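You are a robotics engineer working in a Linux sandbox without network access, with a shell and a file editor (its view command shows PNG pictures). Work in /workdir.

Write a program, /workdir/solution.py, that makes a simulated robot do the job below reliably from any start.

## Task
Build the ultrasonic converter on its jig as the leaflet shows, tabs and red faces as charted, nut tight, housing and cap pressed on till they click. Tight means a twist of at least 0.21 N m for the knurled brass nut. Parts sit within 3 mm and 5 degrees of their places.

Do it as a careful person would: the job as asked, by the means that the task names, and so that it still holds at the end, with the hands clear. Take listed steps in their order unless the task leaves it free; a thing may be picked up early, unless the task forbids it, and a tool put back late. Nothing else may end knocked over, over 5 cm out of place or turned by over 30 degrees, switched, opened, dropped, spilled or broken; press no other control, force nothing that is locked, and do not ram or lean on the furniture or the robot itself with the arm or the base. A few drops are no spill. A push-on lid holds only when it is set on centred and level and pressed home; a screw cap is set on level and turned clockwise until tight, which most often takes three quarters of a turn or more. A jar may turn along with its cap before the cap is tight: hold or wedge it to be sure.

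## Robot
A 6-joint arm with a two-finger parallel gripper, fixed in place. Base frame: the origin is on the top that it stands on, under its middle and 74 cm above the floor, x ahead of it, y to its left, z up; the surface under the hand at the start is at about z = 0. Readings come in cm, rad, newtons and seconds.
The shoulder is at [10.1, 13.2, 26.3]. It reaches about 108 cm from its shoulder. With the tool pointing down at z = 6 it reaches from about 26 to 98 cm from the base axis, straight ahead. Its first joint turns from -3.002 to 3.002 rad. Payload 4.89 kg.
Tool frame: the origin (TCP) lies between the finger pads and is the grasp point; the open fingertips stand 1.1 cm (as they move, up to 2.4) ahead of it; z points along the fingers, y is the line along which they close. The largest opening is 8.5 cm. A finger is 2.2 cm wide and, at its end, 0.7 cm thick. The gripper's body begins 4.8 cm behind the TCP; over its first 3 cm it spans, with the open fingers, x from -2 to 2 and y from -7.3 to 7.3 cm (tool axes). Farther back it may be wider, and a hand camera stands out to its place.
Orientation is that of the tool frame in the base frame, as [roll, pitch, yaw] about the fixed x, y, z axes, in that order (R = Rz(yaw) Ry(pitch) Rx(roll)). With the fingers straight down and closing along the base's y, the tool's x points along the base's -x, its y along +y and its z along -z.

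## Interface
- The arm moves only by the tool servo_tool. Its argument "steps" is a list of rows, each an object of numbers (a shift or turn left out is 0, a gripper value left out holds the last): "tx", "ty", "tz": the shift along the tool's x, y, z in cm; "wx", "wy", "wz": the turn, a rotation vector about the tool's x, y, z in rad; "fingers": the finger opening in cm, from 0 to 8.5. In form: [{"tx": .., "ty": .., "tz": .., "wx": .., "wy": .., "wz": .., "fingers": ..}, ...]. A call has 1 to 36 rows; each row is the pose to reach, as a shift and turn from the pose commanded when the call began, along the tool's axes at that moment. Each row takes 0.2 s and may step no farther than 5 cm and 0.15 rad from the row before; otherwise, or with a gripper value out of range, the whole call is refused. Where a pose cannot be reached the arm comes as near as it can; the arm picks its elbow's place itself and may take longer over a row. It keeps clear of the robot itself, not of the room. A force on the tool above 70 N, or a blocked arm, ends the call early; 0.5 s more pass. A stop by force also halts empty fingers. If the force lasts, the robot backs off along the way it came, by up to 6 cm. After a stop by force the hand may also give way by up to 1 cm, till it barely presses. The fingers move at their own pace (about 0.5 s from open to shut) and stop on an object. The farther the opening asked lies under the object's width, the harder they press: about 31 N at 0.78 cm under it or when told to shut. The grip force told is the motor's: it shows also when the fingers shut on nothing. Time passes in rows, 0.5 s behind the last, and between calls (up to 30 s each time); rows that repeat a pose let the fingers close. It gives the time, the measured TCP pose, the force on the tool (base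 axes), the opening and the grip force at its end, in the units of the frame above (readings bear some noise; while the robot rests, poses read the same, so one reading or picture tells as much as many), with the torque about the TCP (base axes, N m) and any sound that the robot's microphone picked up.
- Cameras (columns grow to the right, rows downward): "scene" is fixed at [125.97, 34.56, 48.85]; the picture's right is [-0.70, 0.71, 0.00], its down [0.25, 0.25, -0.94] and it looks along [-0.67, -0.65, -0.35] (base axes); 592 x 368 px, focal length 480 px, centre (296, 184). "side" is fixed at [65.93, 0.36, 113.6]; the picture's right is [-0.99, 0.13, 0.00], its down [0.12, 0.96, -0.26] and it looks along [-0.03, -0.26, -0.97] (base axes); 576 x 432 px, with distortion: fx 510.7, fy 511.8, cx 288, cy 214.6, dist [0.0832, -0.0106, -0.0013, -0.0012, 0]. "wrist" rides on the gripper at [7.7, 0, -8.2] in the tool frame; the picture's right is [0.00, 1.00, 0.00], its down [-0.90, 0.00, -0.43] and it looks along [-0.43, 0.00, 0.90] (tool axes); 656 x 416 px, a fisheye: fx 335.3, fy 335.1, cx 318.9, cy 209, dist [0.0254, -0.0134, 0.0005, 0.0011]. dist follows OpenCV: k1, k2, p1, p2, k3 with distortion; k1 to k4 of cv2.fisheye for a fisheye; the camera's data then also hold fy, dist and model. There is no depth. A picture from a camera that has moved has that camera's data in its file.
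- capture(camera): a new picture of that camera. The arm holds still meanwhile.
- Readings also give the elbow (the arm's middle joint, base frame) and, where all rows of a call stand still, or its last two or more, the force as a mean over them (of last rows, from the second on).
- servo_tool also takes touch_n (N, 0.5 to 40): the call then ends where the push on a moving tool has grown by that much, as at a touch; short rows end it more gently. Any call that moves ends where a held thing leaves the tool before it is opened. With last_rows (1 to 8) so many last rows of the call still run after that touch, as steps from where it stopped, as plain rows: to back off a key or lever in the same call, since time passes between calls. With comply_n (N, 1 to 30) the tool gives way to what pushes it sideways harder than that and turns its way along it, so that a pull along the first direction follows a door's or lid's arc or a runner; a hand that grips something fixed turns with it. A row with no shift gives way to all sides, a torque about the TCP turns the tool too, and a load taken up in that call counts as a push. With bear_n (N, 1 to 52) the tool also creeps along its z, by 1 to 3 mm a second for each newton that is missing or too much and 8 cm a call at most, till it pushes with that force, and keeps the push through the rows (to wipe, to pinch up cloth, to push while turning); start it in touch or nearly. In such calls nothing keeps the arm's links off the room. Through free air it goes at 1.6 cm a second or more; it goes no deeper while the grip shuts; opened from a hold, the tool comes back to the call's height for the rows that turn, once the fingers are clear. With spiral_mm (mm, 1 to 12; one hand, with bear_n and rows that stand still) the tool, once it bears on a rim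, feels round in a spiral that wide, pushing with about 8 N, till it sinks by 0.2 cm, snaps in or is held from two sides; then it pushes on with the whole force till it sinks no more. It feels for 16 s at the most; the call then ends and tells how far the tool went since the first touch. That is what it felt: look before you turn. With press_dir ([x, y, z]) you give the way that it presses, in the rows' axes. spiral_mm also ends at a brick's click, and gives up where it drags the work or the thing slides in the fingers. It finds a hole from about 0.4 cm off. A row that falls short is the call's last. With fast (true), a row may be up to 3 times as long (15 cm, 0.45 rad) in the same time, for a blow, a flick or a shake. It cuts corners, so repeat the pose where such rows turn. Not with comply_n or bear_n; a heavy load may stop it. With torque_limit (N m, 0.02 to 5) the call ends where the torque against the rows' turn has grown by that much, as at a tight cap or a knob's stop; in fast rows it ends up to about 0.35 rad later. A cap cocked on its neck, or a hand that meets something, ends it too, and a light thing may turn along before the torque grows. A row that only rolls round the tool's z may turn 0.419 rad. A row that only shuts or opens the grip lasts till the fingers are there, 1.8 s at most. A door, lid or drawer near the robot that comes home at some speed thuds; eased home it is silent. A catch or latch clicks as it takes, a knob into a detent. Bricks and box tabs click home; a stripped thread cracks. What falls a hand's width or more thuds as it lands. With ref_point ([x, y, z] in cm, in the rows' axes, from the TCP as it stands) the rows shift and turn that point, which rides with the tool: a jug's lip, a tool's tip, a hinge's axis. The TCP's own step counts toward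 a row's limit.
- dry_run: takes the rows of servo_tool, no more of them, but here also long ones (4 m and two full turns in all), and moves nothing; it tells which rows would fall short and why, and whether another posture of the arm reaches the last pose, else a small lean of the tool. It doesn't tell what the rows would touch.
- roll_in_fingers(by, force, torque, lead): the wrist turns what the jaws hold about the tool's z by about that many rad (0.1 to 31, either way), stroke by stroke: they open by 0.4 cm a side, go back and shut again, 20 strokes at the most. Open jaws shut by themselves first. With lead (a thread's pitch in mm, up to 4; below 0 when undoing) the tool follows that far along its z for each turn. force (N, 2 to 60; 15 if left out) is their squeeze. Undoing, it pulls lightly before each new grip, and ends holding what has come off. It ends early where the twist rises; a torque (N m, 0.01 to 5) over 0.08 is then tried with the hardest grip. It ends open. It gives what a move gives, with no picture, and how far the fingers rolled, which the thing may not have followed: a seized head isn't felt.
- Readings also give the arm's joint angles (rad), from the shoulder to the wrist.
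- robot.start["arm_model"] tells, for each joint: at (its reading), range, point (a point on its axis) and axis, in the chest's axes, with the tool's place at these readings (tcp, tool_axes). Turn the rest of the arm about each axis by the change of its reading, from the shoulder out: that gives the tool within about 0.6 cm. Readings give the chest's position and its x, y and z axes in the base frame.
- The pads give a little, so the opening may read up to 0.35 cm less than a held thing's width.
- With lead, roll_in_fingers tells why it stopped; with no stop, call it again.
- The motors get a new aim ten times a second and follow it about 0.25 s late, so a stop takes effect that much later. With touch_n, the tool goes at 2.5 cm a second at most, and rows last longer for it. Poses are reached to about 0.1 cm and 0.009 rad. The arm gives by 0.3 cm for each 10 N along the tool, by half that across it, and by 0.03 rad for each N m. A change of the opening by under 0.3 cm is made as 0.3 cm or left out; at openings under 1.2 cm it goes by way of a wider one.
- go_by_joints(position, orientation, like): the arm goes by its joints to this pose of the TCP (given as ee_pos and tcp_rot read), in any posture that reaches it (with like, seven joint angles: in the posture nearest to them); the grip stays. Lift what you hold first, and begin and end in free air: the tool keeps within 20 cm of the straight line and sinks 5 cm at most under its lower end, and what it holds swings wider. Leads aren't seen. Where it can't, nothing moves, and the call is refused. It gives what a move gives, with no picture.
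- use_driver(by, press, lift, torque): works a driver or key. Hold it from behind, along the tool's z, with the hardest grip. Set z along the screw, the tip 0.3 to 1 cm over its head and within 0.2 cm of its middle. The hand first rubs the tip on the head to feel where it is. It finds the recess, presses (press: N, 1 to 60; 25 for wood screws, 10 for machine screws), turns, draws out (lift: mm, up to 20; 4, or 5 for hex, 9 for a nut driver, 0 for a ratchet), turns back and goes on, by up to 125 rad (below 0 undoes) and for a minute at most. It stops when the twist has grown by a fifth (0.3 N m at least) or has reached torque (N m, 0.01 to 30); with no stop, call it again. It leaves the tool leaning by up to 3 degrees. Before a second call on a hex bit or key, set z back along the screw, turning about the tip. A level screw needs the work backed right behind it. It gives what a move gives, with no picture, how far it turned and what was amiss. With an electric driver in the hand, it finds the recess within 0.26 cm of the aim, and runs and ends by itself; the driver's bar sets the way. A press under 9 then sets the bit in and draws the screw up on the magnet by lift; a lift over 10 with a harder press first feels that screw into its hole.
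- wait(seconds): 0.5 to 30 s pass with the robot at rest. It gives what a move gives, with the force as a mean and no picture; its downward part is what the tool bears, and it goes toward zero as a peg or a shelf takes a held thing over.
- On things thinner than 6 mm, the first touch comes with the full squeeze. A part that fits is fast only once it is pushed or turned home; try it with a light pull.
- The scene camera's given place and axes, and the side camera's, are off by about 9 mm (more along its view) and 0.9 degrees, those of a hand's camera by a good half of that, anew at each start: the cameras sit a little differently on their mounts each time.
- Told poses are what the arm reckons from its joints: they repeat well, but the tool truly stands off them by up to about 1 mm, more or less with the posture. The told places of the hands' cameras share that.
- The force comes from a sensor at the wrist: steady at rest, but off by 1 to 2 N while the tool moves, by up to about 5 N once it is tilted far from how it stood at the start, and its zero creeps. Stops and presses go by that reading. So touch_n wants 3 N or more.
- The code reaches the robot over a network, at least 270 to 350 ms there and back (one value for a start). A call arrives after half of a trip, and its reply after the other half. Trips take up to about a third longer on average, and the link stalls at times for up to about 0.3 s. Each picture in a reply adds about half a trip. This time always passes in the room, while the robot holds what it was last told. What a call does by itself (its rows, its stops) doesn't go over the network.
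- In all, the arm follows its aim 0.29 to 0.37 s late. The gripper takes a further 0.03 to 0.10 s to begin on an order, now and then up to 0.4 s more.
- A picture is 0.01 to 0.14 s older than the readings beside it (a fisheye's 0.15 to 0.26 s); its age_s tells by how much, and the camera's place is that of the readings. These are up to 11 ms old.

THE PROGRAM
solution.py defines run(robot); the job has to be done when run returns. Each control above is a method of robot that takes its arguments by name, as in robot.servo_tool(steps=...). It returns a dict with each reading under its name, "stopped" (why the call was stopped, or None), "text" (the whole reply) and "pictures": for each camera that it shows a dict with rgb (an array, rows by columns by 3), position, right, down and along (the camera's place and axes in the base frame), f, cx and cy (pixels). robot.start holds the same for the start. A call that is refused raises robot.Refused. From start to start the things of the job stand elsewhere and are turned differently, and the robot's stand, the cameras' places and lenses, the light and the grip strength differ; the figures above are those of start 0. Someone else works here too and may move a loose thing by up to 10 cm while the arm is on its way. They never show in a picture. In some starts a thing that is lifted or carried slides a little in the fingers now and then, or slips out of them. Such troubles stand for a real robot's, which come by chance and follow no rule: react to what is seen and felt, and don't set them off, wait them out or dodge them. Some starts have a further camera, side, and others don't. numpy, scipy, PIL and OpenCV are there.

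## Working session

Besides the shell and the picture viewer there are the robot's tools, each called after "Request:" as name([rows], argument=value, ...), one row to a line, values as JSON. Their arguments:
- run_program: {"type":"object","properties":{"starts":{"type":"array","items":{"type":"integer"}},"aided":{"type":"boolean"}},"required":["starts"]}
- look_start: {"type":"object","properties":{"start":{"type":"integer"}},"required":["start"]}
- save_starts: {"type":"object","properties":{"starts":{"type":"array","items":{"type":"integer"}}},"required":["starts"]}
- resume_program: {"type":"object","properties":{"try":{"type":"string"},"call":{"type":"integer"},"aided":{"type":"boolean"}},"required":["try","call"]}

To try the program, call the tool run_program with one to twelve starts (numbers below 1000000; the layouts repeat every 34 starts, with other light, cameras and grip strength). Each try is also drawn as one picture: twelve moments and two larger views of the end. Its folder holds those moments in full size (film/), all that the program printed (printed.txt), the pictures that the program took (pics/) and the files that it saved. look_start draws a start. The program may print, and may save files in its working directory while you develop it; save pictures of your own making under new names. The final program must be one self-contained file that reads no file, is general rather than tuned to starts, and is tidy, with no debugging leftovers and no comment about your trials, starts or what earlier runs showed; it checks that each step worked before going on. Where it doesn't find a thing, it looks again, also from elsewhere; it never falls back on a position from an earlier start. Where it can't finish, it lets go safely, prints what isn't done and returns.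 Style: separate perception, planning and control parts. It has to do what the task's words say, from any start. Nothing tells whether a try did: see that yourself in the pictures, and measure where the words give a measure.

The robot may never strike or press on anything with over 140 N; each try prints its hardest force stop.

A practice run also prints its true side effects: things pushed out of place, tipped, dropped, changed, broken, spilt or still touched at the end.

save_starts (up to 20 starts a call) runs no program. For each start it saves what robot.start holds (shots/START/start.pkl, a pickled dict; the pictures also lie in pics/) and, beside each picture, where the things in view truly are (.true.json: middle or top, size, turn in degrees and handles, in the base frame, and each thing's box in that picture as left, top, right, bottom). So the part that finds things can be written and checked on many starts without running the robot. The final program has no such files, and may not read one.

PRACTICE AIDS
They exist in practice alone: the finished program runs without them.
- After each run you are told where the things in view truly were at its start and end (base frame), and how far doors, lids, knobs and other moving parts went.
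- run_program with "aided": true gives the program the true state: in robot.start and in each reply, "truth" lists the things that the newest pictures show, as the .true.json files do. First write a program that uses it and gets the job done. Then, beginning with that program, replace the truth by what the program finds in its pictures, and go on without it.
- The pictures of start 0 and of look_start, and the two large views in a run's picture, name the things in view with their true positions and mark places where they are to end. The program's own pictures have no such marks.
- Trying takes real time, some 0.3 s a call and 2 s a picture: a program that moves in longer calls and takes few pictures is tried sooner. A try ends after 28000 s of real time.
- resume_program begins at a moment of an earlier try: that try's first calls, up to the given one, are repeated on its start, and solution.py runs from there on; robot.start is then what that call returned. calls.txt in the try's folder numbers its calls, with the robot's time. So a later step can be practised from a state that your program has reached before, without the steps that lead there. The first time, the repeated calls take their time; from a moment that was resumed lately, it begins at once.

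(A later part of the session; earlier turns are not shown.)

```bash
cd /workdir/dev; ls; cat mk.sh; wc -l src/*.py; cat src/a_head.py src/b_sizes.py src/c_view.py
```

```text
base.py
build.sh
c0.py
c1.py
c10.py
c11.py
c12.py
c13.py
c14.py
c2.py
c3.py
c4.py
c5.py
c6.py
c7.py
c8.py
c9.py
cache
calls.py
cam0.py
d1.py
d2.py
d3.py
d4.py
d5.py
d6.py
d7.py
dev_wrap.py
e1.py
e10.py
e11.py
e2.py
e3.py
e4.py
e5.py
e6.py
e7.py
e8.py
e9.py
ed.py
exp1.py
exp1a.py
exp1b.py
exp1c.py
exp2.py
exp3.py
fit0.py
jig0.pkl
jig1.pkl
jigs.pkl
lib.py
m1.py
m2.py
m3.py
m4.py
m5.py
m6.py
mk.sh
mont.py
o1
o2
p1.py
p2.py
part0.py
pr.sh
sol.py
src
t1.py
t2.py
t3.py
t4.py
tags.py
truth0.py
x1.py
#!/bin/bash
cd /workdir/dev; cat src/*.py > sol.py; cat sol.py dev_wrap.py $@ > ../solution.py; python -c "import sol"
  105 src/a_head.py
  244 src/b_sizes.py
  173 src/c_view.py
  122 src/d_edges.py
  100 src/e_jig.py
  314 src/f_parts.py
   84 src/g_bench.py
  186 src/m_arm.py
  263 src/n_grasp.py
   95 src/p_control.py
  144 src/r_look.py
  320 src/s_job.py
 2150 total
"""Build the ultrasonic converter on its jig.

The file has five parts: the sizes of the things, perception (pictures to
places), planning (places to arm poses and paths), control (poses to robot
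calls), and the job, which goes through the leaflet's steps and checks each.

Lengths are in cm, angles in rad, forces in N.  The jig's frame has its origin
on the bench under the bolt, x towards LIVE (right) and y towards the leaflet.
"""
from dataclasses import dataclass, field, replace
from functools import cached_property, lru_cache, partial
from itertools import islice

import cv2
import numpy as np
from scipy.optimize import least_squares
from scipy.spatial.transform import Rotation

UP = np.array([0.0, 0.0, 1.0])


class Trouble(Exception):
    """A step did not work out."""


class Snagged(Trouble):
    """The held part does not go where it should."""


class Dropped(Trouble):
    """The held part has left the fingers."""


def unit(v):
    v = np.asarray(v, float)
    return v / (np.linalg.norm(v, axis=-1, keepdims=True) + 1e-12)


def turn(rotvec):
    return Rotation.from_rotvec(rotvec).as_matrix()


def heading(angle):
    """Level unit vector(s) at this angle from the x axis."""
    return np.stack([np.cos(angle), np.sin(angle), np.zeros_like(angle, float)], -1)


def bearing(v):
    return np.arctan2(v[1], v[0])


def wrap(angle):
    return (angle + np.pi) % (2 * np.pi) - np.pi


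def level_gap(a, b):
    return float(np.hypot(a[0] - b[0], a[1] - b[1]))


def largest(v):
    """The largest of each three."""
    return np.maximum(np.maximum(v[..., 0], v[..., 1]), v[..., 2])


def grid(xs, ys, zs):
    return np.stack(np.meshgrid(xs, ys, zs), -1).reshape(-1, 3).astype(float)


@dataclass
class Pose:
    """A frame: its origin and its axes (as columns) in the frame that holds it."""
    p: np.ndarray
    R: np.ndarray = field(default_factory=lambda: np.eye(3))

    @staticmethod
    def level(p, yaw=0.0):
        return Pose(np.array(p, float), turn(yaw * UP))

    @property
    def yaw(self):
        return bearing(self.R[:, 0])

    @property
    def axis(self):
        return self.R[:, 2]

    def out(self, points):
        return self.p + np.asarray(points, float) @ self.R.T

    def into(self, points):
        return (np.asarray(points, float) - self.p) @ self.R

    def __matmul__(self, other):
        return Pose(self.out(other.p), self.R @ other.R)

    def inverse(self):
        return Pose(-self.p @ self.R, self.R.T)

    def shifted(self, by):
        return Pose(self.p + by, self.R)

    def angle_to(self, other):
        return float(Rotation.from_matrix(self.R.T @ other.R).magnitude())


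# ----------------------------------------------------------------------------
# The things
# ----------------------------------------------------------------------------

# The jig: plate, labels and block as half sizes and height; the round steps of
# the front mass as radius and height.
PLATE = (7.9, 5.4, 1.2)
LABEL = (3.6, 7.6, 1.3)
BLOCK = (3.25, 3.25, 4.17)
STEPS = ((3.0, 4.8), (2.55, 5.2), (1.89, 6.0))
SEAT = STEPS[-1][1]
BOLT_RADIUS, BOLT_TIP_RADIUS, BOLT_TOP = 0.485, 0.39, 13.01

BOARD = (9.2, 6.2, 1.05)    # half length, half width, height
PEG_LEVEL = 2.0             # the parts on a board rest this high
TAB = (2.4, 0.5, 1.2)       # an electrode's tab: reach, half width, height
CONNECTOR = (0.54, 1.3)     # on the housing: radius, length
FLANGE = (0.97, 0.1)        # round the connector: radius, height
RING_FACE = (0.88, 1.79)    # the painted band on a ring
CARD = (21.0, 26.5, 0.47)   # leaflet and chart: half width, height, lean


@dataclass(frozen=True)
class Kind:
    """A round part.  `grip` is the height of the fingertips over its foot when it is held."""
    name: str
    radius: float
    bore: float
    height: float
    grip: float
    two_way: bool = False
    closed: bool = False
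    bevel: float = 0.0


SLEEVE = Kind("sleeve", 0.71, 0.5, 2.9, 1.6, two_way=True)
ELECTRODE = Kind("electrode", 1.9, 0.75, 0.1, -0.3)
RING = Kind("piezo ring", 1.9, 0.75, 0.65, 0.05)
MASS = Kind("back mass", 1.9, 0.55, 2.2, 0.5, two_way=True, bevel=0.08)
WASHER = Kind("washer", 1.2, 0.55, 0.25, -0.25, two_way=True)
NUT = Kind("nut", 1.39, 0.54, 1.2, 0.25, two_way=True, bevel=0.05)
HOUSING = Kind("housing", 2.85, 2.6, 9.0, 5.4, closed=True, bevel=0.2)
CAP = Kind("cap", 0.89, 0.6, 1.55, 0.4, closed=True, bevel=0.1)
ON_PEGS = (SLEEVE, ELECTRODE, RING, WASHER)
FASTENED = (NUT, HOUSING, CAP)
FLIPPED = np.diag([1.0, -1.0, -1.0])


@dataclass(frozen=True)
class Step:
    """A step of the leaflet: the height of the part's foot, and how the chart has it turned."""
    name: str
    kind: Kind
    foot: float
    face: int = 1
    tab: float = None

    @property
    def seat(self):
        """The part's place in the jig's frame."""
        pose = Pose.level([0, 0, self.foot + self.kind.height / 2], self.tab or 0.0)
        return pose if self.face > 0 else Pose(pose.p, FLIPPED)


LEFT, RIGHT, RED_UP, RED_DOWN = np.pi, 0.0, 1, -1
LEAFLET = (Step("sleeve", SLEEVE, SEAT),
           Step("electrode 1", ELECTRODE, SEAT, tab=LEFT), Step("ring 1", RING, 6.1, RED_UP),
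           Step("electrode 2", ELECTRODE, 6.75, tab=RIGHT), Step("ring 2", RING, 6.85, RED_DOWN),
           Step("electrode 3", ELECTRODE, 7.5, tab=LEFT), Step("ring 3", RING, 7.6, RED_UP),
           Step("electrode 4", ELECTRODE, 8.25, tab=RIGHT), Step("ring 4", RING, 8.35, RED_DOWN),
           Step("back mass", MASS, 9.0), Step("washer", WASHER, 11.2), Step("nut", NUT, 11.4),
           Step("housing", HOUSING, STEPS[0][1]), Step("cap", CAP, 14.0))


@dataclass
class Box:
    pose: Pose
    half: np.ndarray

    @staticmethod
    def between(frame, low, high):
        low, high = np.array(low, float), np.array(high, float)
        return Box(frame @ Pose((low + high) / 2), (high - low) / 2)

    def distance(self, points):
        return _outside(np.abs(self.pose.into(points)) - self.half)

    def hides(self, eye, points, margin=0.0):
        return crosses_box(self.pose.into(eye), self.pose.into(points), -self.half - margin, self.half + margin)


@dataclass
class Cylinder:
    pose: Pose
    radius: float
    half: float

    @staticmethod
    def between(frame, radius, low, high):
        return Cylinder(frame @ Pose((low + high) / 2 * UP), radius, (high - low) / 2)

    def distance(self, points):
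        local = self.pose.into(points)
        return _outside(np.stack([np.hypot(local[..., 0], local[..., 1]) - self.radius,
                                  np.abs(local[..., 2]) - self.half], -1))

    def hides(self, eye, points, margin=0.0):
        start = self.pose.into(eye)
        step = self.pose.into(points) - start
        a = (step[..., :2] ** 2).sum(-1) + 1e-12
        b = step[..., :2] @ start[:2] / a
        root = np.sqrt(np.maximum(b * b - (start[:2] @ start[:2] - (self.radius + margin) ** 2) / a, 0))
        rate = np.where(np.abs(step[..., 2]) < 1e-9, 1e-9, step[..., 2])
        middle, half = -start[2] / rate, (self.half + margin) / np.abs(rate)
        enter, leave = np.maximum(-b - root, middle - half), np.minimum(-b + root, middle + half)
        return (enter < leave) & (enter < 1) & (leave > 0)


def crosses_box(start, ends, low, high):
    """Whether the lines from one point to many others pass through a box."""
    step = ends - start
    step = np.where(np.abs(step) < 1e-9, 1e-9, step)
    a, b = (low - start) / step, (high - start) / step
    enter, leave = largest(np.minimum(a, b)), -largest(-np.maximum(a, b))
    return (enter < leave) & (enter < 1) & (leave > 0)


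def in_sight(eye, points, solids, margin=0.0):
    """Which points no solid hides from the eye."""
    seen = np.ones(np.shape(points)[:-1], bool)
    for solid in solids:
        seen &= ~solid.hides(eye, points, margin)
    return seen


def _outside(excess):
    return np.linalg.norm(np.maximum(excess, 0), axis=-1) + np.minimum(excess.max(-1), 0)


@dataclass(eq=False)
class Thing:
    """A part and where it is.  Its frame lies in the middle of its round body; z points to a
    ring's red face, the housing's connector or the cap's top; x points to an electrode's tab."""
    kind: Kind
    pose: Pose

    @property
    def lying(self):
        return bool(abs(self.pose.axis[2]) < 0.5)

    @property
    def foot(self):
        """The height of its lowest point."""
        rise = abs(self.pose.axis[2])
        return self.pose.p[2] - rise * self.kind.height / 2 - np.sqrt(max(1 - rise ** 2, 0)) * self.kind.radius

    @property
    def lean(self):
        return float(np.arccos(min(abs(self.pose.axis[2]), 1)))

    @property
    def on_bolt(self):
        return bool(SEAT - 0.5 < self.foot < BOLT_TOP + 2)

    def at(self, pose):
        return Thing(self.kind, pose)

    def solids(self):
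        half = self.kind.height / 2
        solids = [Cylinder(self.pose, self.kind.radius, half)]
        if self.kind is ELECTRODE:
            solids.append(Box.between(self.pose, (TAB[0] - 0.5, -TAB[1], 0), (TAB[0], TAB[1], TAB[2])))
        if self.kind is HOUSING:
            solids.append(Cylinder.between(self.pose, CONNECTOR[0], half, half + CONNECTOR[1]))
        return solids


# The stand of the robot: its plate, its foot and its post.
STAND = [Box.between(Pose(np.zeros(3)), (-12, -22, 7), (15.5, 13, 10)),
         Cylinder.between(Pose(np.zeros(3)), 10, 0, 7),
         Cylinder.between(Pose(np.array([-8, -17.5, 0])), 3.5, 10, 120)]


def jig_solids(jig):
    solids = [Box.between(jig, (-x, -y, 0), (x, y, z)) for x, y, z in (PLATE, BLOCK)]
    return solids + [Cylinder.between(jig, r, 0, z) for r, z in STEPS + ((BOLT_RADIUS, BOLT_TOP),)]


@dataclass
class Bench:
    """What is known to stand on the bench."""
    jig: Pose = None
    boards: list = field(default_factory=list)
    pegs: list = field(default_factory=list)
    cards: list = field(default_factory=list)
    loose: list = field(default_factory=list)
    built: list = field(default_factory=list)

    def levels(self, point):
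        """The heights at which a part may rest at this spot."""
        for board in self.boards:
            if (np.abs(board.into(point))[:2] < BOARD[:2]).all():
                return [BOARD[2], PEG_LEVEL]
        return [PLATE[2]] if (np.abs(self.jig.into(point))[:2] < PLATE[:2]).all() else [0.0]

    def is_taken(self, thing):
        """Whether a known part or, for the washer, its likeness in a bare peg is at this thing's place."""
        pegs = [peg.pose.p + peg.half * UP for peg in self.pegs if thing.kind is WASHER and peg.radius > 1]
        return (any(np.linalg.norm(t.pose.p - thing.pose.p) < 0.6 * t.kind.radius for t in self.loose)
                or any(np.linalg.norm(top - thing.pose.p) < 0.4 for top in pegs))

    def fixtures(self):
        """The solids that may hide a loose part."""
        return replace(self, loose=[], pegs=[], boards=[]).solids() + STAND

    def solids(self):
        x, y, z = BOARD
        width, height, lean = CARD
        solids = [] if self.jig is None else jig_solids(self.jig)
        solids += [Box.between(board, (-x, -y, 0), (x, y, z)) for board in self.boards] + self.pegs
        for card in self.cards:
            face = card @ Pose(np.zeros(3), turn([-lean, 0, 0]))
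            solids.append(Box.between(face, (-width, 0, 0), (width, 20, height / np.cos(lean))))
        return solids + [solid for thing in self.loose + self.built for solid in thing.solids()]


def fingertip(opening):
    """How far the fingertips stand ahead of the TCP."""
    return float(np.interp(opening, [0, 1.35, 2.55, 3.8, 5.1, 6.0, 7.3, 8.5],
                           [2.40, 2.43, 2.38, 2.27, 2.07, 1.90, 1.55, 1.10]))


def finger_boxes(opening):
    """Pads, finger backs, links and body of the gripper, as boxes in the tool frame."""
    tip, half = fingertip(opening), opening / 2
    right = [((-1.1, half, tip - 3.8), (1.1, half + 0.7, tip)),
             ((-0.8, half + 0.6, tip - 3.8), (0.8, half + 1.5, tip - 0.6)),
             ((-1.4, half, tip - 5.6), (1.4, half + 3.0, tip - 3.8)),
             ((-2.0, 0.0, -9.0), (2.0, max(6.4, half + 3.1), -4.8))]
    boxes = [(np.array(low), np.array(high)) for low, high in right]
    flip = np.array([1, -1, 1])
    return boxes + [(np.minimum(a * flip, b * flip), np.maximum(a * flip, b * flip)) for a, b in boxes]


# ----------------------------------------------------------------------------
# Perception: cameras and colours
# ----------------------------------------------------------------------------

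BENCH_RGB = np.array([110.0, 132.0, 150.0])


class View:
    """A picture with its camera; colours are balanced on the blue bench top."""

    def __init__(self, picture, mount=None, hand=None, opening=None):
        axes = np.array([picture["right"], picture["down"], picture["along"]], float).T
        u, _, vt = np.linalg.svd(axes)
        self.told = Pose(np.array(picture["position"], float), u @ vt)
        self.focal = np.array([picture["f"], picture.get("fy", picture["f"])], float)
        self.centre = np.array([picture["cx"], picture["cy"]], float)
        self.model, self.dist = picture.get("model"), picture.get("dist")
        self.hand, self.opening = hand, opening
        self.remount(np.zeros(6) if mount is None else mount)
        self.image = self._balanced(np.asarray(picture["rgb"], np.float32)[..., :3])

    def remount(self, mount):
        """Correct the told place by a shift and a turn in the camera's own axes."""
        self.pose = self.told @ Pose(mount[:3], turn(mount[3:]))

    @staticmethod
    def _balanced(image):
        pixels = cv2.blur(image, (5, 5))[::4, ::4].reshape(-1, 3)
        r, g, b = pixels.T
        tint = (b - r) / (b + r + 10)
        bench = pixels[(tint > 0.06) & (tint < 0.26) & (g > r) & (g < b + 3) & (g > 50)]
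        if len(bench) < 200:
            return image
        bench = bench[bench[:, 1] >= np.percentile(bench[:, 1], 30)]
        return image * (BENCH_RGB / np.median(bench, 0)).astype(np.float32)

    def _fisheye(self, theta):
        k, t2 = self.dist, theta * theta
        return 1 + t2 * (k[0] + t2 * (k[1] + t2 * (k[2] + t2 * k[3])))

    def _distort(self, xy):
        k1, k2, p1, p2, k3 = self.dist
        x, y = xy[..., 0], xy[..., 1]
        r2 = np.minimum(x * x + y * y, 2.0)
        gain = 1 + r2 * (k1 + r2 * (k2 + r2 * k3))
        return np.stack([x * gain + 2 * p1 * x * y + p2 * (r2 + 2 * x * x),
                         y * gain + p1 * (r2 + 2 * y * y) + 2 * p2 * x * y], -1)

    def project(self, points):
        local = self.pose.into(points)
        if self.model == "fisheye":
            r = np.hypot(local[..., 0], local[..., 1]) + 1e-9
            theta = np.arctan2(r, local[..., 2])
            xy = local[..., :2] * (theta * self._fisheye(np.minimum(theta, 1.4)) / r)[..., None]
        else:
            xy = local[..., :2] / np.maximum(local[..., 2:], 1e-3)
            if self.dist is not None:
                xy = self._distort(xy)
        return xy * self.focal + self.centre

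    def rays(self, pixels):
        seen = (np.asarray(pixels, float) - self.centre) / self.focal
        if self.model == "fisheye":
            r = np.linalg.norm(seen, axis=-1, keepdims=True) + 1e-9
            theta = r
            for _ in range(6):
                theta = r / self._fisheye(theta)
            local = np.concatenate([seen * np.sin(theta) / r, np.cos(theta)], -1)
        else:
            xy = seen
            for _ in range(0 if self.dist is None else 6):
                xy = xy + seen - self._distort(xy)
            local = np.concatenate([xy, np.ones_like(xy[..., :1])], -1)
        return unit(local @ self.pose.R.T)

    def on_level(self, pixels, z):
        """Where these pixels' rays meet the level z."""
        rays = self.rays(pixels)
        reach = (z - self.pose.p[2]) / np.minimum(rays[..., 2], -1e-3)
        return self.pose.p + rays * reach[..., None]

    def shows(self, points, margin=0.1):
        """Which points lie in the picture and are not behind the fingers."""
        uv = self.project(points)
        height, width = self.image.shape[:2]
        seen = ((uv > 3) & (uv < [width - 4, height - 4])).all(-1)
        if self.model == "fisheye":
            seen &= np.linalg.norm((uv - self.centre) / self.focal, axis=-1) < 1.05
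        if self.hand is not None:
            eye, ends = self.hand.into(self.pose.p), self.hand.into(points)
            for low, high in finger_boxes(self.opening):
                seen &= ~crosses_box(eye, ends, low - margin, high + margin)
        return seen

    def is_near(self, points):
        """Which points are near enough for small things to be made out."""
        return np.linalg.norm(points - self.pose.p, axis=-1) < 58

    def sample(self, pixels, blur=cv2.INTER_LINEAR):
        """Colours at an array of pixel positions."""
        flat = np.asarray(pixels, np.float32).reshape(-1, 2)
        rows = -(-len(flat) // 1024)
        grid = np.resize(flat, (rows, 1024, 2))
        colours = cv2.remap(self.image, grid, None, blur, borderMode=cv2.BORDER_REPLICATE)
        return colours.reshape(-1, 3)[:len(flat)].reshape(np.shape(pixels)[:-1] + (3,))

    def colours(self, points):
        return self.sample(self.project(points))

    @cached_property
    def edge_maps(self):
        """How clear an edge is at each pixel (0 to 1), for eight directions across it."""
        smooth = cv2.GaussianBlur(self.image, (0, 0), 0.8)
        down, right = np.gradient(smooth, axis=(0, 1))
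        slopes = [np.linalg.norm(np.cos(a) * right + np.sin(a) * down, axis=-1) for a in np.arange(8) * np.pi / 8]
        slopes = np.array(slopes, np.float32) / (smooth.mean(-1) + 60)
        return np.maximum(slopes - np.roll(slopes, 4, 0), 0) / (slopes + 0.05)


def ramp(value, zero, one):
    return np.clip((value - zero) / (one - zero), 0, 1)


def blueness(c):
    return (c[..., 2] - c[..., 0]) / (c[..., 2] + c[..., 0] + 15)


def is_bench(c):
    return ramp(blueness(c), 0.06, 0.11) * ramp(c[..., 1], 30, 45)


def is_green(c):
    return ramp((c[..., 1] - np.maximum(c[..., 0], c[..., 2])) / (c[..., 1] + 15), 0.03, 0.12)


def hue(c):
    """For a warm colour: 0 at red, 1 at yellow."""
    return (c[..., 1] - c[..., 2]) / np.maximum(c[..., 0] - c[..., 2], 1)


def is_red(c):
    return ramp((c[..., 0] - c[..., 1]) / (c[..., 0] + 15), 0.15, 0.35) * ramp(hue(c), 0.29, 0.18)


def is_copper(c):
    return ramp(-blueness(c), 0.08, 0.2) * ramp(hue(c), 0.18, 0.28) * ramp(hue(c), 0.65, 0.52)


def is_coppery(c):
    """Copper in any light; in deep shade it is as red as paint."""
    return ramp(-blueness(c), 0.08, 0.2) * ramp(hue(c), 0.08, 0.2)


def is_brass(c):
    return ramp(-blueness(c), 0.15, 0.3) * ramp(hue(c), 0.48, 0.58)


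def is_neutral(c):
    return (1 - is_bench(c)) * ramp((largest(c) + largest(-c)) / (largest(c) + 15), 0.35, 0.22)


def is_white(c):
    return is_neutral(c) * ramp(largest(c), 95, 135)


def is_dark(c):
    return is_neutral(c) * ramp(largest(c), 150, 115)


def is_black(c):
    return is_neutral(c) * ramp(largest(c), 105, 80)
```

```bash
cd /workdir/dev; cat src/d_edges.py src/e_jig.py
```

```text
# ----------------------------------------------------------------------------
# Perception: laying a thing's edges on the pictures
#
# An outline is a function from the eye's place to rows of (point, direction),
# all in the thing's own frame.
# ----------------------------------------------------------------------------

MOUNT_SPREAD = np.array([0.6, 0.6, 0.6, 0.015, 0.015, 0.015])


def _circle(radius, z, count):
    angles = np.linspace(0, 2 * np.pi, count, endpoint=False)
    return np.c_[radius * heading(angles) + z * UP, heading(angles + np.pi / 2)]


def _stroke(start, end, count):
    points = np.linspace(start, end, 2 * count + 1)[1::2]
    return np.c_[points, np.tile(unit(np.subtract(end, start)), (count, 1))]


def _rectangle(low, high, z, count):
    corners = [(low[0], low[1], z), (high[0], low[1], z), (high[0], high[1], z), (low[0], high[1], z)]
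    return np.vstack([_stroke(corners[i - 1], corners[i], count) for i in range(4)])


def _flanks(radius, low, high, eye, count):
    """The two lines along which a cylinder turns away from the eye."""
    half = np.arccos(min(radius / (np.hypot(eye[0], eye[1]) + 1e-9), 1))
    feet = radius * heading(bearing(eye) + np.array([half, -half]))
    return np.vstack([_stroke(foot + low * UP, foot + high * UP, count if half > 0.3 else 0) for foot in feet])


class Probe:
    """The contrast along short lines across a thing's edges in one view."""
    STEP = 0.25

    def __init__(self, view, outline, pose, reach, others=()):
        edges = outline(pose.into(view.pose.p))
        points = pose.out(edges[:, :3])
        seen = view.shows(points) & in_sight(view.pose.p, points, others, 0.03)
        self.share = seen.mean()
        self.points = points = points[seen]
        pixels = view.project(points)
        rates = np.stack([(view.project(points + 0.01 * e) - pixels) * 100 for e in np.eye(3)], -1)
        along = unit(np.einsum("nij,nj->ni", rates, edges[seen, 3:] @ pose.R.T))
        self.normals = along[:, ::-1] * [-1, 1]
        self.rates = np.einsum("ni,nij->nj", self.normals, rates)
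        steps = np.arange(-reach - 1.5, reach + 1.51, self.STEP)
        self.steps = steps[3:-3]
        if not len(points):
            self.contrast = np.zeros((0, len(self.steps)))
            return
        lines = pixels[:, None] + self.normals[:, None] * steps[:, None]
        colours = sum(view.sample(lines + side * along[:, None], cv2.INTER_CUBIC) for side in (-1, 0, 1)) / 3
        change = np.linalg.norm(colours[:, 6:] - colours[:, :-6], axis=-1)
        self.contrast = cv2.GaussianBlur(change / (colours[:, 3:-3].mean(-1) + 60), (0, 0), 1.2, sigmaY=0.01)

    def nearest_edges(self, reach):
        """For each line, where the likeliest edge lies (in pixels) and how clear it is (0 to 1)."""
        c = self.contrast
        peaks = np.zeros_like(c)
        peaks[:, 1:-1] = np.where((c[:, 1:-1] >= c[:, 2:]) & (c[:, 1:-1] > c[:, :-2]), c[:, 1:-1], 0)
        best = np.clip(np.argmax(np.sqrt(peaks) * np.exp(-0.5 * (self.steps / reach) ** 2), 1), 1, c.shape[1] - 2)
        rows = np.arange(len(c))
        before, at, after = c[rows, best - 1], c[rows, best], c[rows, best + 1]
        fraction = np.clip(0.5 * (before - after) / (before - 2 * at + after - 1e-9), -1, 1)
        return self.steps[best] + self.STEP * fraction, ramp(peaks[rows, best], 0.03, 0.12)


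@dataclass
class Fit:
    pose: Pose
    support: float          # the share of the edges that the pictures bear out
    mount: np.ndarray = None


def slide(view, outline, pose, reach, ways=np.eye(3)[:2], others=()):
    """Shift a pose along two directions, by up to `reach` pixels, to where its edges are clearest."""
    probe = Probe(view, outline, pose, 1.5 * reach, others)
    if len(probe.points) < 8:
        return pose
    rates = probe.rates @ np.transpose(ways)
    sizes = np.maximum(np.abs(rates).max(0), 0.3 * np.abs(rates).max())
    shifts = grid(*[np.arange(-reach, reach + 0.1, 0.75) / size for size in sizes], 0)[:, :2]
    at = np.clip((shifts @ rates.T - probe.steps[0]) / probe.STEP + 0.5, 0, len(probe.steps) - 1).astype(int)
    clearness = probe.contrast / (probe.contrast + 0.15)
    return pose.shifted(shifts[clearness[np.arange(len(rates)), at].mean(1).argmax()] @ ways)


def fit_edges(views, outline, pose, spread, reaches=(4, 2.5, 1.5, 1.5), others=(), axes=np.eye(3), mount=None):
    """Refine a pose on the views' edges.

    `spread` tells how far it may be off: shifts along `axes`, then turns about them.  Given a
    `mount`, the camera's place on the hand is refined too."""
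    stiffness = np.diag(1 / np.r_[spread, MOUNT_SPREAD] ** 2)
    moved = np.zeros(12)
    for reach in reaches:
        rows, gaps, weights = [], [], []
        for view in views:
            probe = Probe(view, outline, pose, reach, others)
            gap, weight = probe.nearest_edges(reach)
            lever = np.cross(probe.points - pose.p, probe.rates)
            eye_lever = np.cross(probe.points - view.pose.p, probe.rates)
            camera = -np.c_[probe.rates @ view.pose.R, eye_lever @ view.pose.R] * (mount is not None)
            rows.append(np.c_[probe.rates @ axes, lever @ axes, camera])
            gaps.append(gap)
            weights.append(weight)
        rows, gaps, weights = np.vstack(rows), np.concatenate(gaps), np.concatenate(weights)
        step = np.zeros(12)
        for scale in (1.0, 0.6, 0.4, 0.3, 0.3):
            trust = 2 * weights / (1 + ((gaps - rows @ step) / (scale * reach)) ** 2)
            step = np.linalg.solve(rows.T * trust @ rows + stiffness, rows.T @ (trust * gaps) - stiffness @ moved)
        moved += step
        pose = Pose(pose.p + axes @ step[:3], turn(axes @ step[3:6]) @ pose.R)
        if mount is not None:
            mount = mount + step[6:]
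            for view in views:
                view.remount(mount)
    borne_out = weights * ramp(np.abs(gaps - rows @ step), 1.2, 0.6)
    return Fit(pose, float(borne_out.sum() / (len(borne_out) + 4)), mount)


# ----------------------------------------------------------------------------
# Perception: the jig
# ----------------------------------------------------------------------------

def _jig_patches():
    """Points on and around the jig, with the colour that each should have and its weight."""
    along, across = np.linspace(4.1, 7.2, 5), np.array([-0.95, -0.75, 0.75, 0.95])
    plate = grid([-7, -5.5, -4, 4, 5.5, 7], [-3.2, -2.2, 2.2, 3.2], PLATE[2])
    wall = np.linspace(-2.5, 2.5, 4)
    block = np.vstack([grid(wall, [-3.3, 3.3], [2.0, 3.4]), grid([-3.3, 3.3], wall, [2.0, 3.4]),
                       grid([-2.8, 2.8], [-2.8, 2.8], 4.2)])
    bench = np.vstack([grid(np.linspace(-8, 8, 7), [-8.5, 8.5], 0), grid([-10.5, 10.5], [-4, 0, 4], 0)])
    return [(grid(-along, across, PLATE[2]), is_green, 1.0), (grid(along, across, PLATE[2]), is_red, 1.0),
            (plate, is_neutral, 1.0), (block, lambda c: 1 - is_bench(c), 0.5), (bench, is_bench, 1.0)]


def jig_likeness(view, places):
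    """How much the picture looks like the jig (0 to 1) for each row of x, y, yaw."""
    cos, sin = np.cos(places[:, 2:]), np.sin(places[:, 2:])
    to_eye = view.pose.p[:2] - places[:, :2]
    eyes = np.stack([cos * to_eye[:, :1] + sin * to_eye[:, 1:], cos * to_eye[:, 1:] - sin * to_eye[:, :1],
                     np.full_like(cos, view.pose.p[2])], -1)
    total, weights = 0.0, 0.0
    for local, test, weight in _jig_patches():
        x, y, z = local.T
        points = np.stack([places[:, :1] + cos * x - sin * y, places[:, 1:2] + sin * x + cos * y,
                           z + 0 * cos], -1)
        clear = ~crosses_box(eyes, local, np.array([-3.25, -3.25, 0]), np.array(BLOCK))
        if test in (is_green, is_red):
            clear &= ~crosses_box(eyes, local, np.array([-2.2, -2.2, 0]), np.array([2.2, 2.2, 6]))
        match = test(view.colours(points)) * view.shows(points) * clear
        total = total + weight * (match.sum(1) + 0.6) / (clear.sum(1) + 2)
        weights += weight
    return total / weights


def spot_jig(view):
    """Rough places of the jig in one picture, as (likeness, pose), the best first."""
    smooth = cv2.blur(view.image, (2, 2))
    yaws = np.radians(np.arange(0, 360, 10))
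    starts = []
    for test, side in ((is_green, 1), (is_red, -1)):
        _, _, stats, middles = cv2.connectedComponentsWithStats((test(smooth) > 0.5).astype(np.uint8))
        for area, middle in sorted(zip(stats[1:, 4], middles[1:]), key=lambda s: -s[0])[:25]:
            label = view.on_level(middle, PLATE[2])
            if area >= 4 and 20 < np.hypot(*label[:2]) < 105:
                places = np.c_[(label + side * 5.7 * heading(yaws))[:, :2], yaws]
                scores = jig_likeness(view, places)
                starts.append((scores.max(), places[scores.argmax()]))
    moves = grid([-1, 0, 1], [-1, 0, 1], [-0.1, 0, 0.1])
    found = []
    for _, place in sorted(starts, key=lambda s: -s[0])[:4]:
        for size in (1.0, 1.0, 0.5, 0.5, 0.25, 0.25):
            scores = jig_likeness(view, place + size * moves)
            place = place + size * moves[scores > scores.max() - 0.004].mean(0)
        found.append((float(scores.max()), Pose.level([place[0], place[1], 0], place[2])))
    return sorted(found, key=lambda f: -f[0])


def jig_outline(eye):
    """The jig's edges in its own frame, as an eye at this place sees them."""
    near, far, side = LABEL
    edges = [_rectangle((-x, -y), (x, y), z, 14) for x, y, z in (PLATE, BLOCK)]
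    for way in (1, -1):
        corners = [(way * x, y, PLATE[2]) for x, y in ((near, side), (far, side), (far, -side), (near, -side))]
        edges += [_stroke(a, b, 10) for a, b in zip(corners, corners[1:])]
    edges += [_circle(radius, z, 40) for radius, z in STEPS]
    edges += [_circle(BOLT_TIP_RADIUS, BOLT_TOP, 20), _flanks(BOLT_RADIUS, SEAT + 0.5, BOLT_TOP - 0.4, eye, 22)]
    edges = np.vstack(edges)
    return edges[in_sight(eye, edges[:, :3], jig_solids(Pose(np.zeros(3)))[:-1]
                          + [Cylinder.between(Pose(np.zeros(3)), BOLT_TIP_RADIUS, 0, BOLT_TOP)], -0.02)]


def calibrate(views):
    """The jig's pose and the hand camera's true mount from views all round the jig, or None."""
    marks = np.vstack([grid([-7, 7], [-5, 5], PLATE[2]), [[0, 0, SEAT]]])
    sightings = []
    for view in views:
        for _, rough in spot_jig(view)[:1]:
            fit = fit_edges([view], jig_outline, slide(view, jig_outline, rough, 10),
                            (1, 1, 1, 0.02, 0.02, 0.1), (8, 6, 4, 3, 2, 1.5))
            if fit.support > 0.45:
                sightings.append((view, view.project(fit.pose.out(marks)), fit.pose))
    if len(sightings) < 3:
        return None

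    def misfit(values):
        jig, mount = Pose.level([values[0], values[1], 0], values[2]), values[3:]
        for view, _, _ in sightings:
            view.remount(mount)
        return np.concatenate([(view.project(jig.out(marks)) - pixels).ravel() for view, pixels, _ in sightings]
                              + [mount / MOUNT_SPREAD])

    first = sightings[0][2]
    values = least_squares(misfit, np.r_[first.p[:2], first.yaw, np.zeros(6)], loss="soft_l1").x
    misfit(values)
    return fit_edges([view for view, _, _ in sightings], jig_outline, Pose.level([values[0], values[1], 0], values[2]),
                     (1, 1, 0.03, 0.001, 0.001, 0.1), (4, 3, 2, 1.5, 1.5), mount=values[3:])
```

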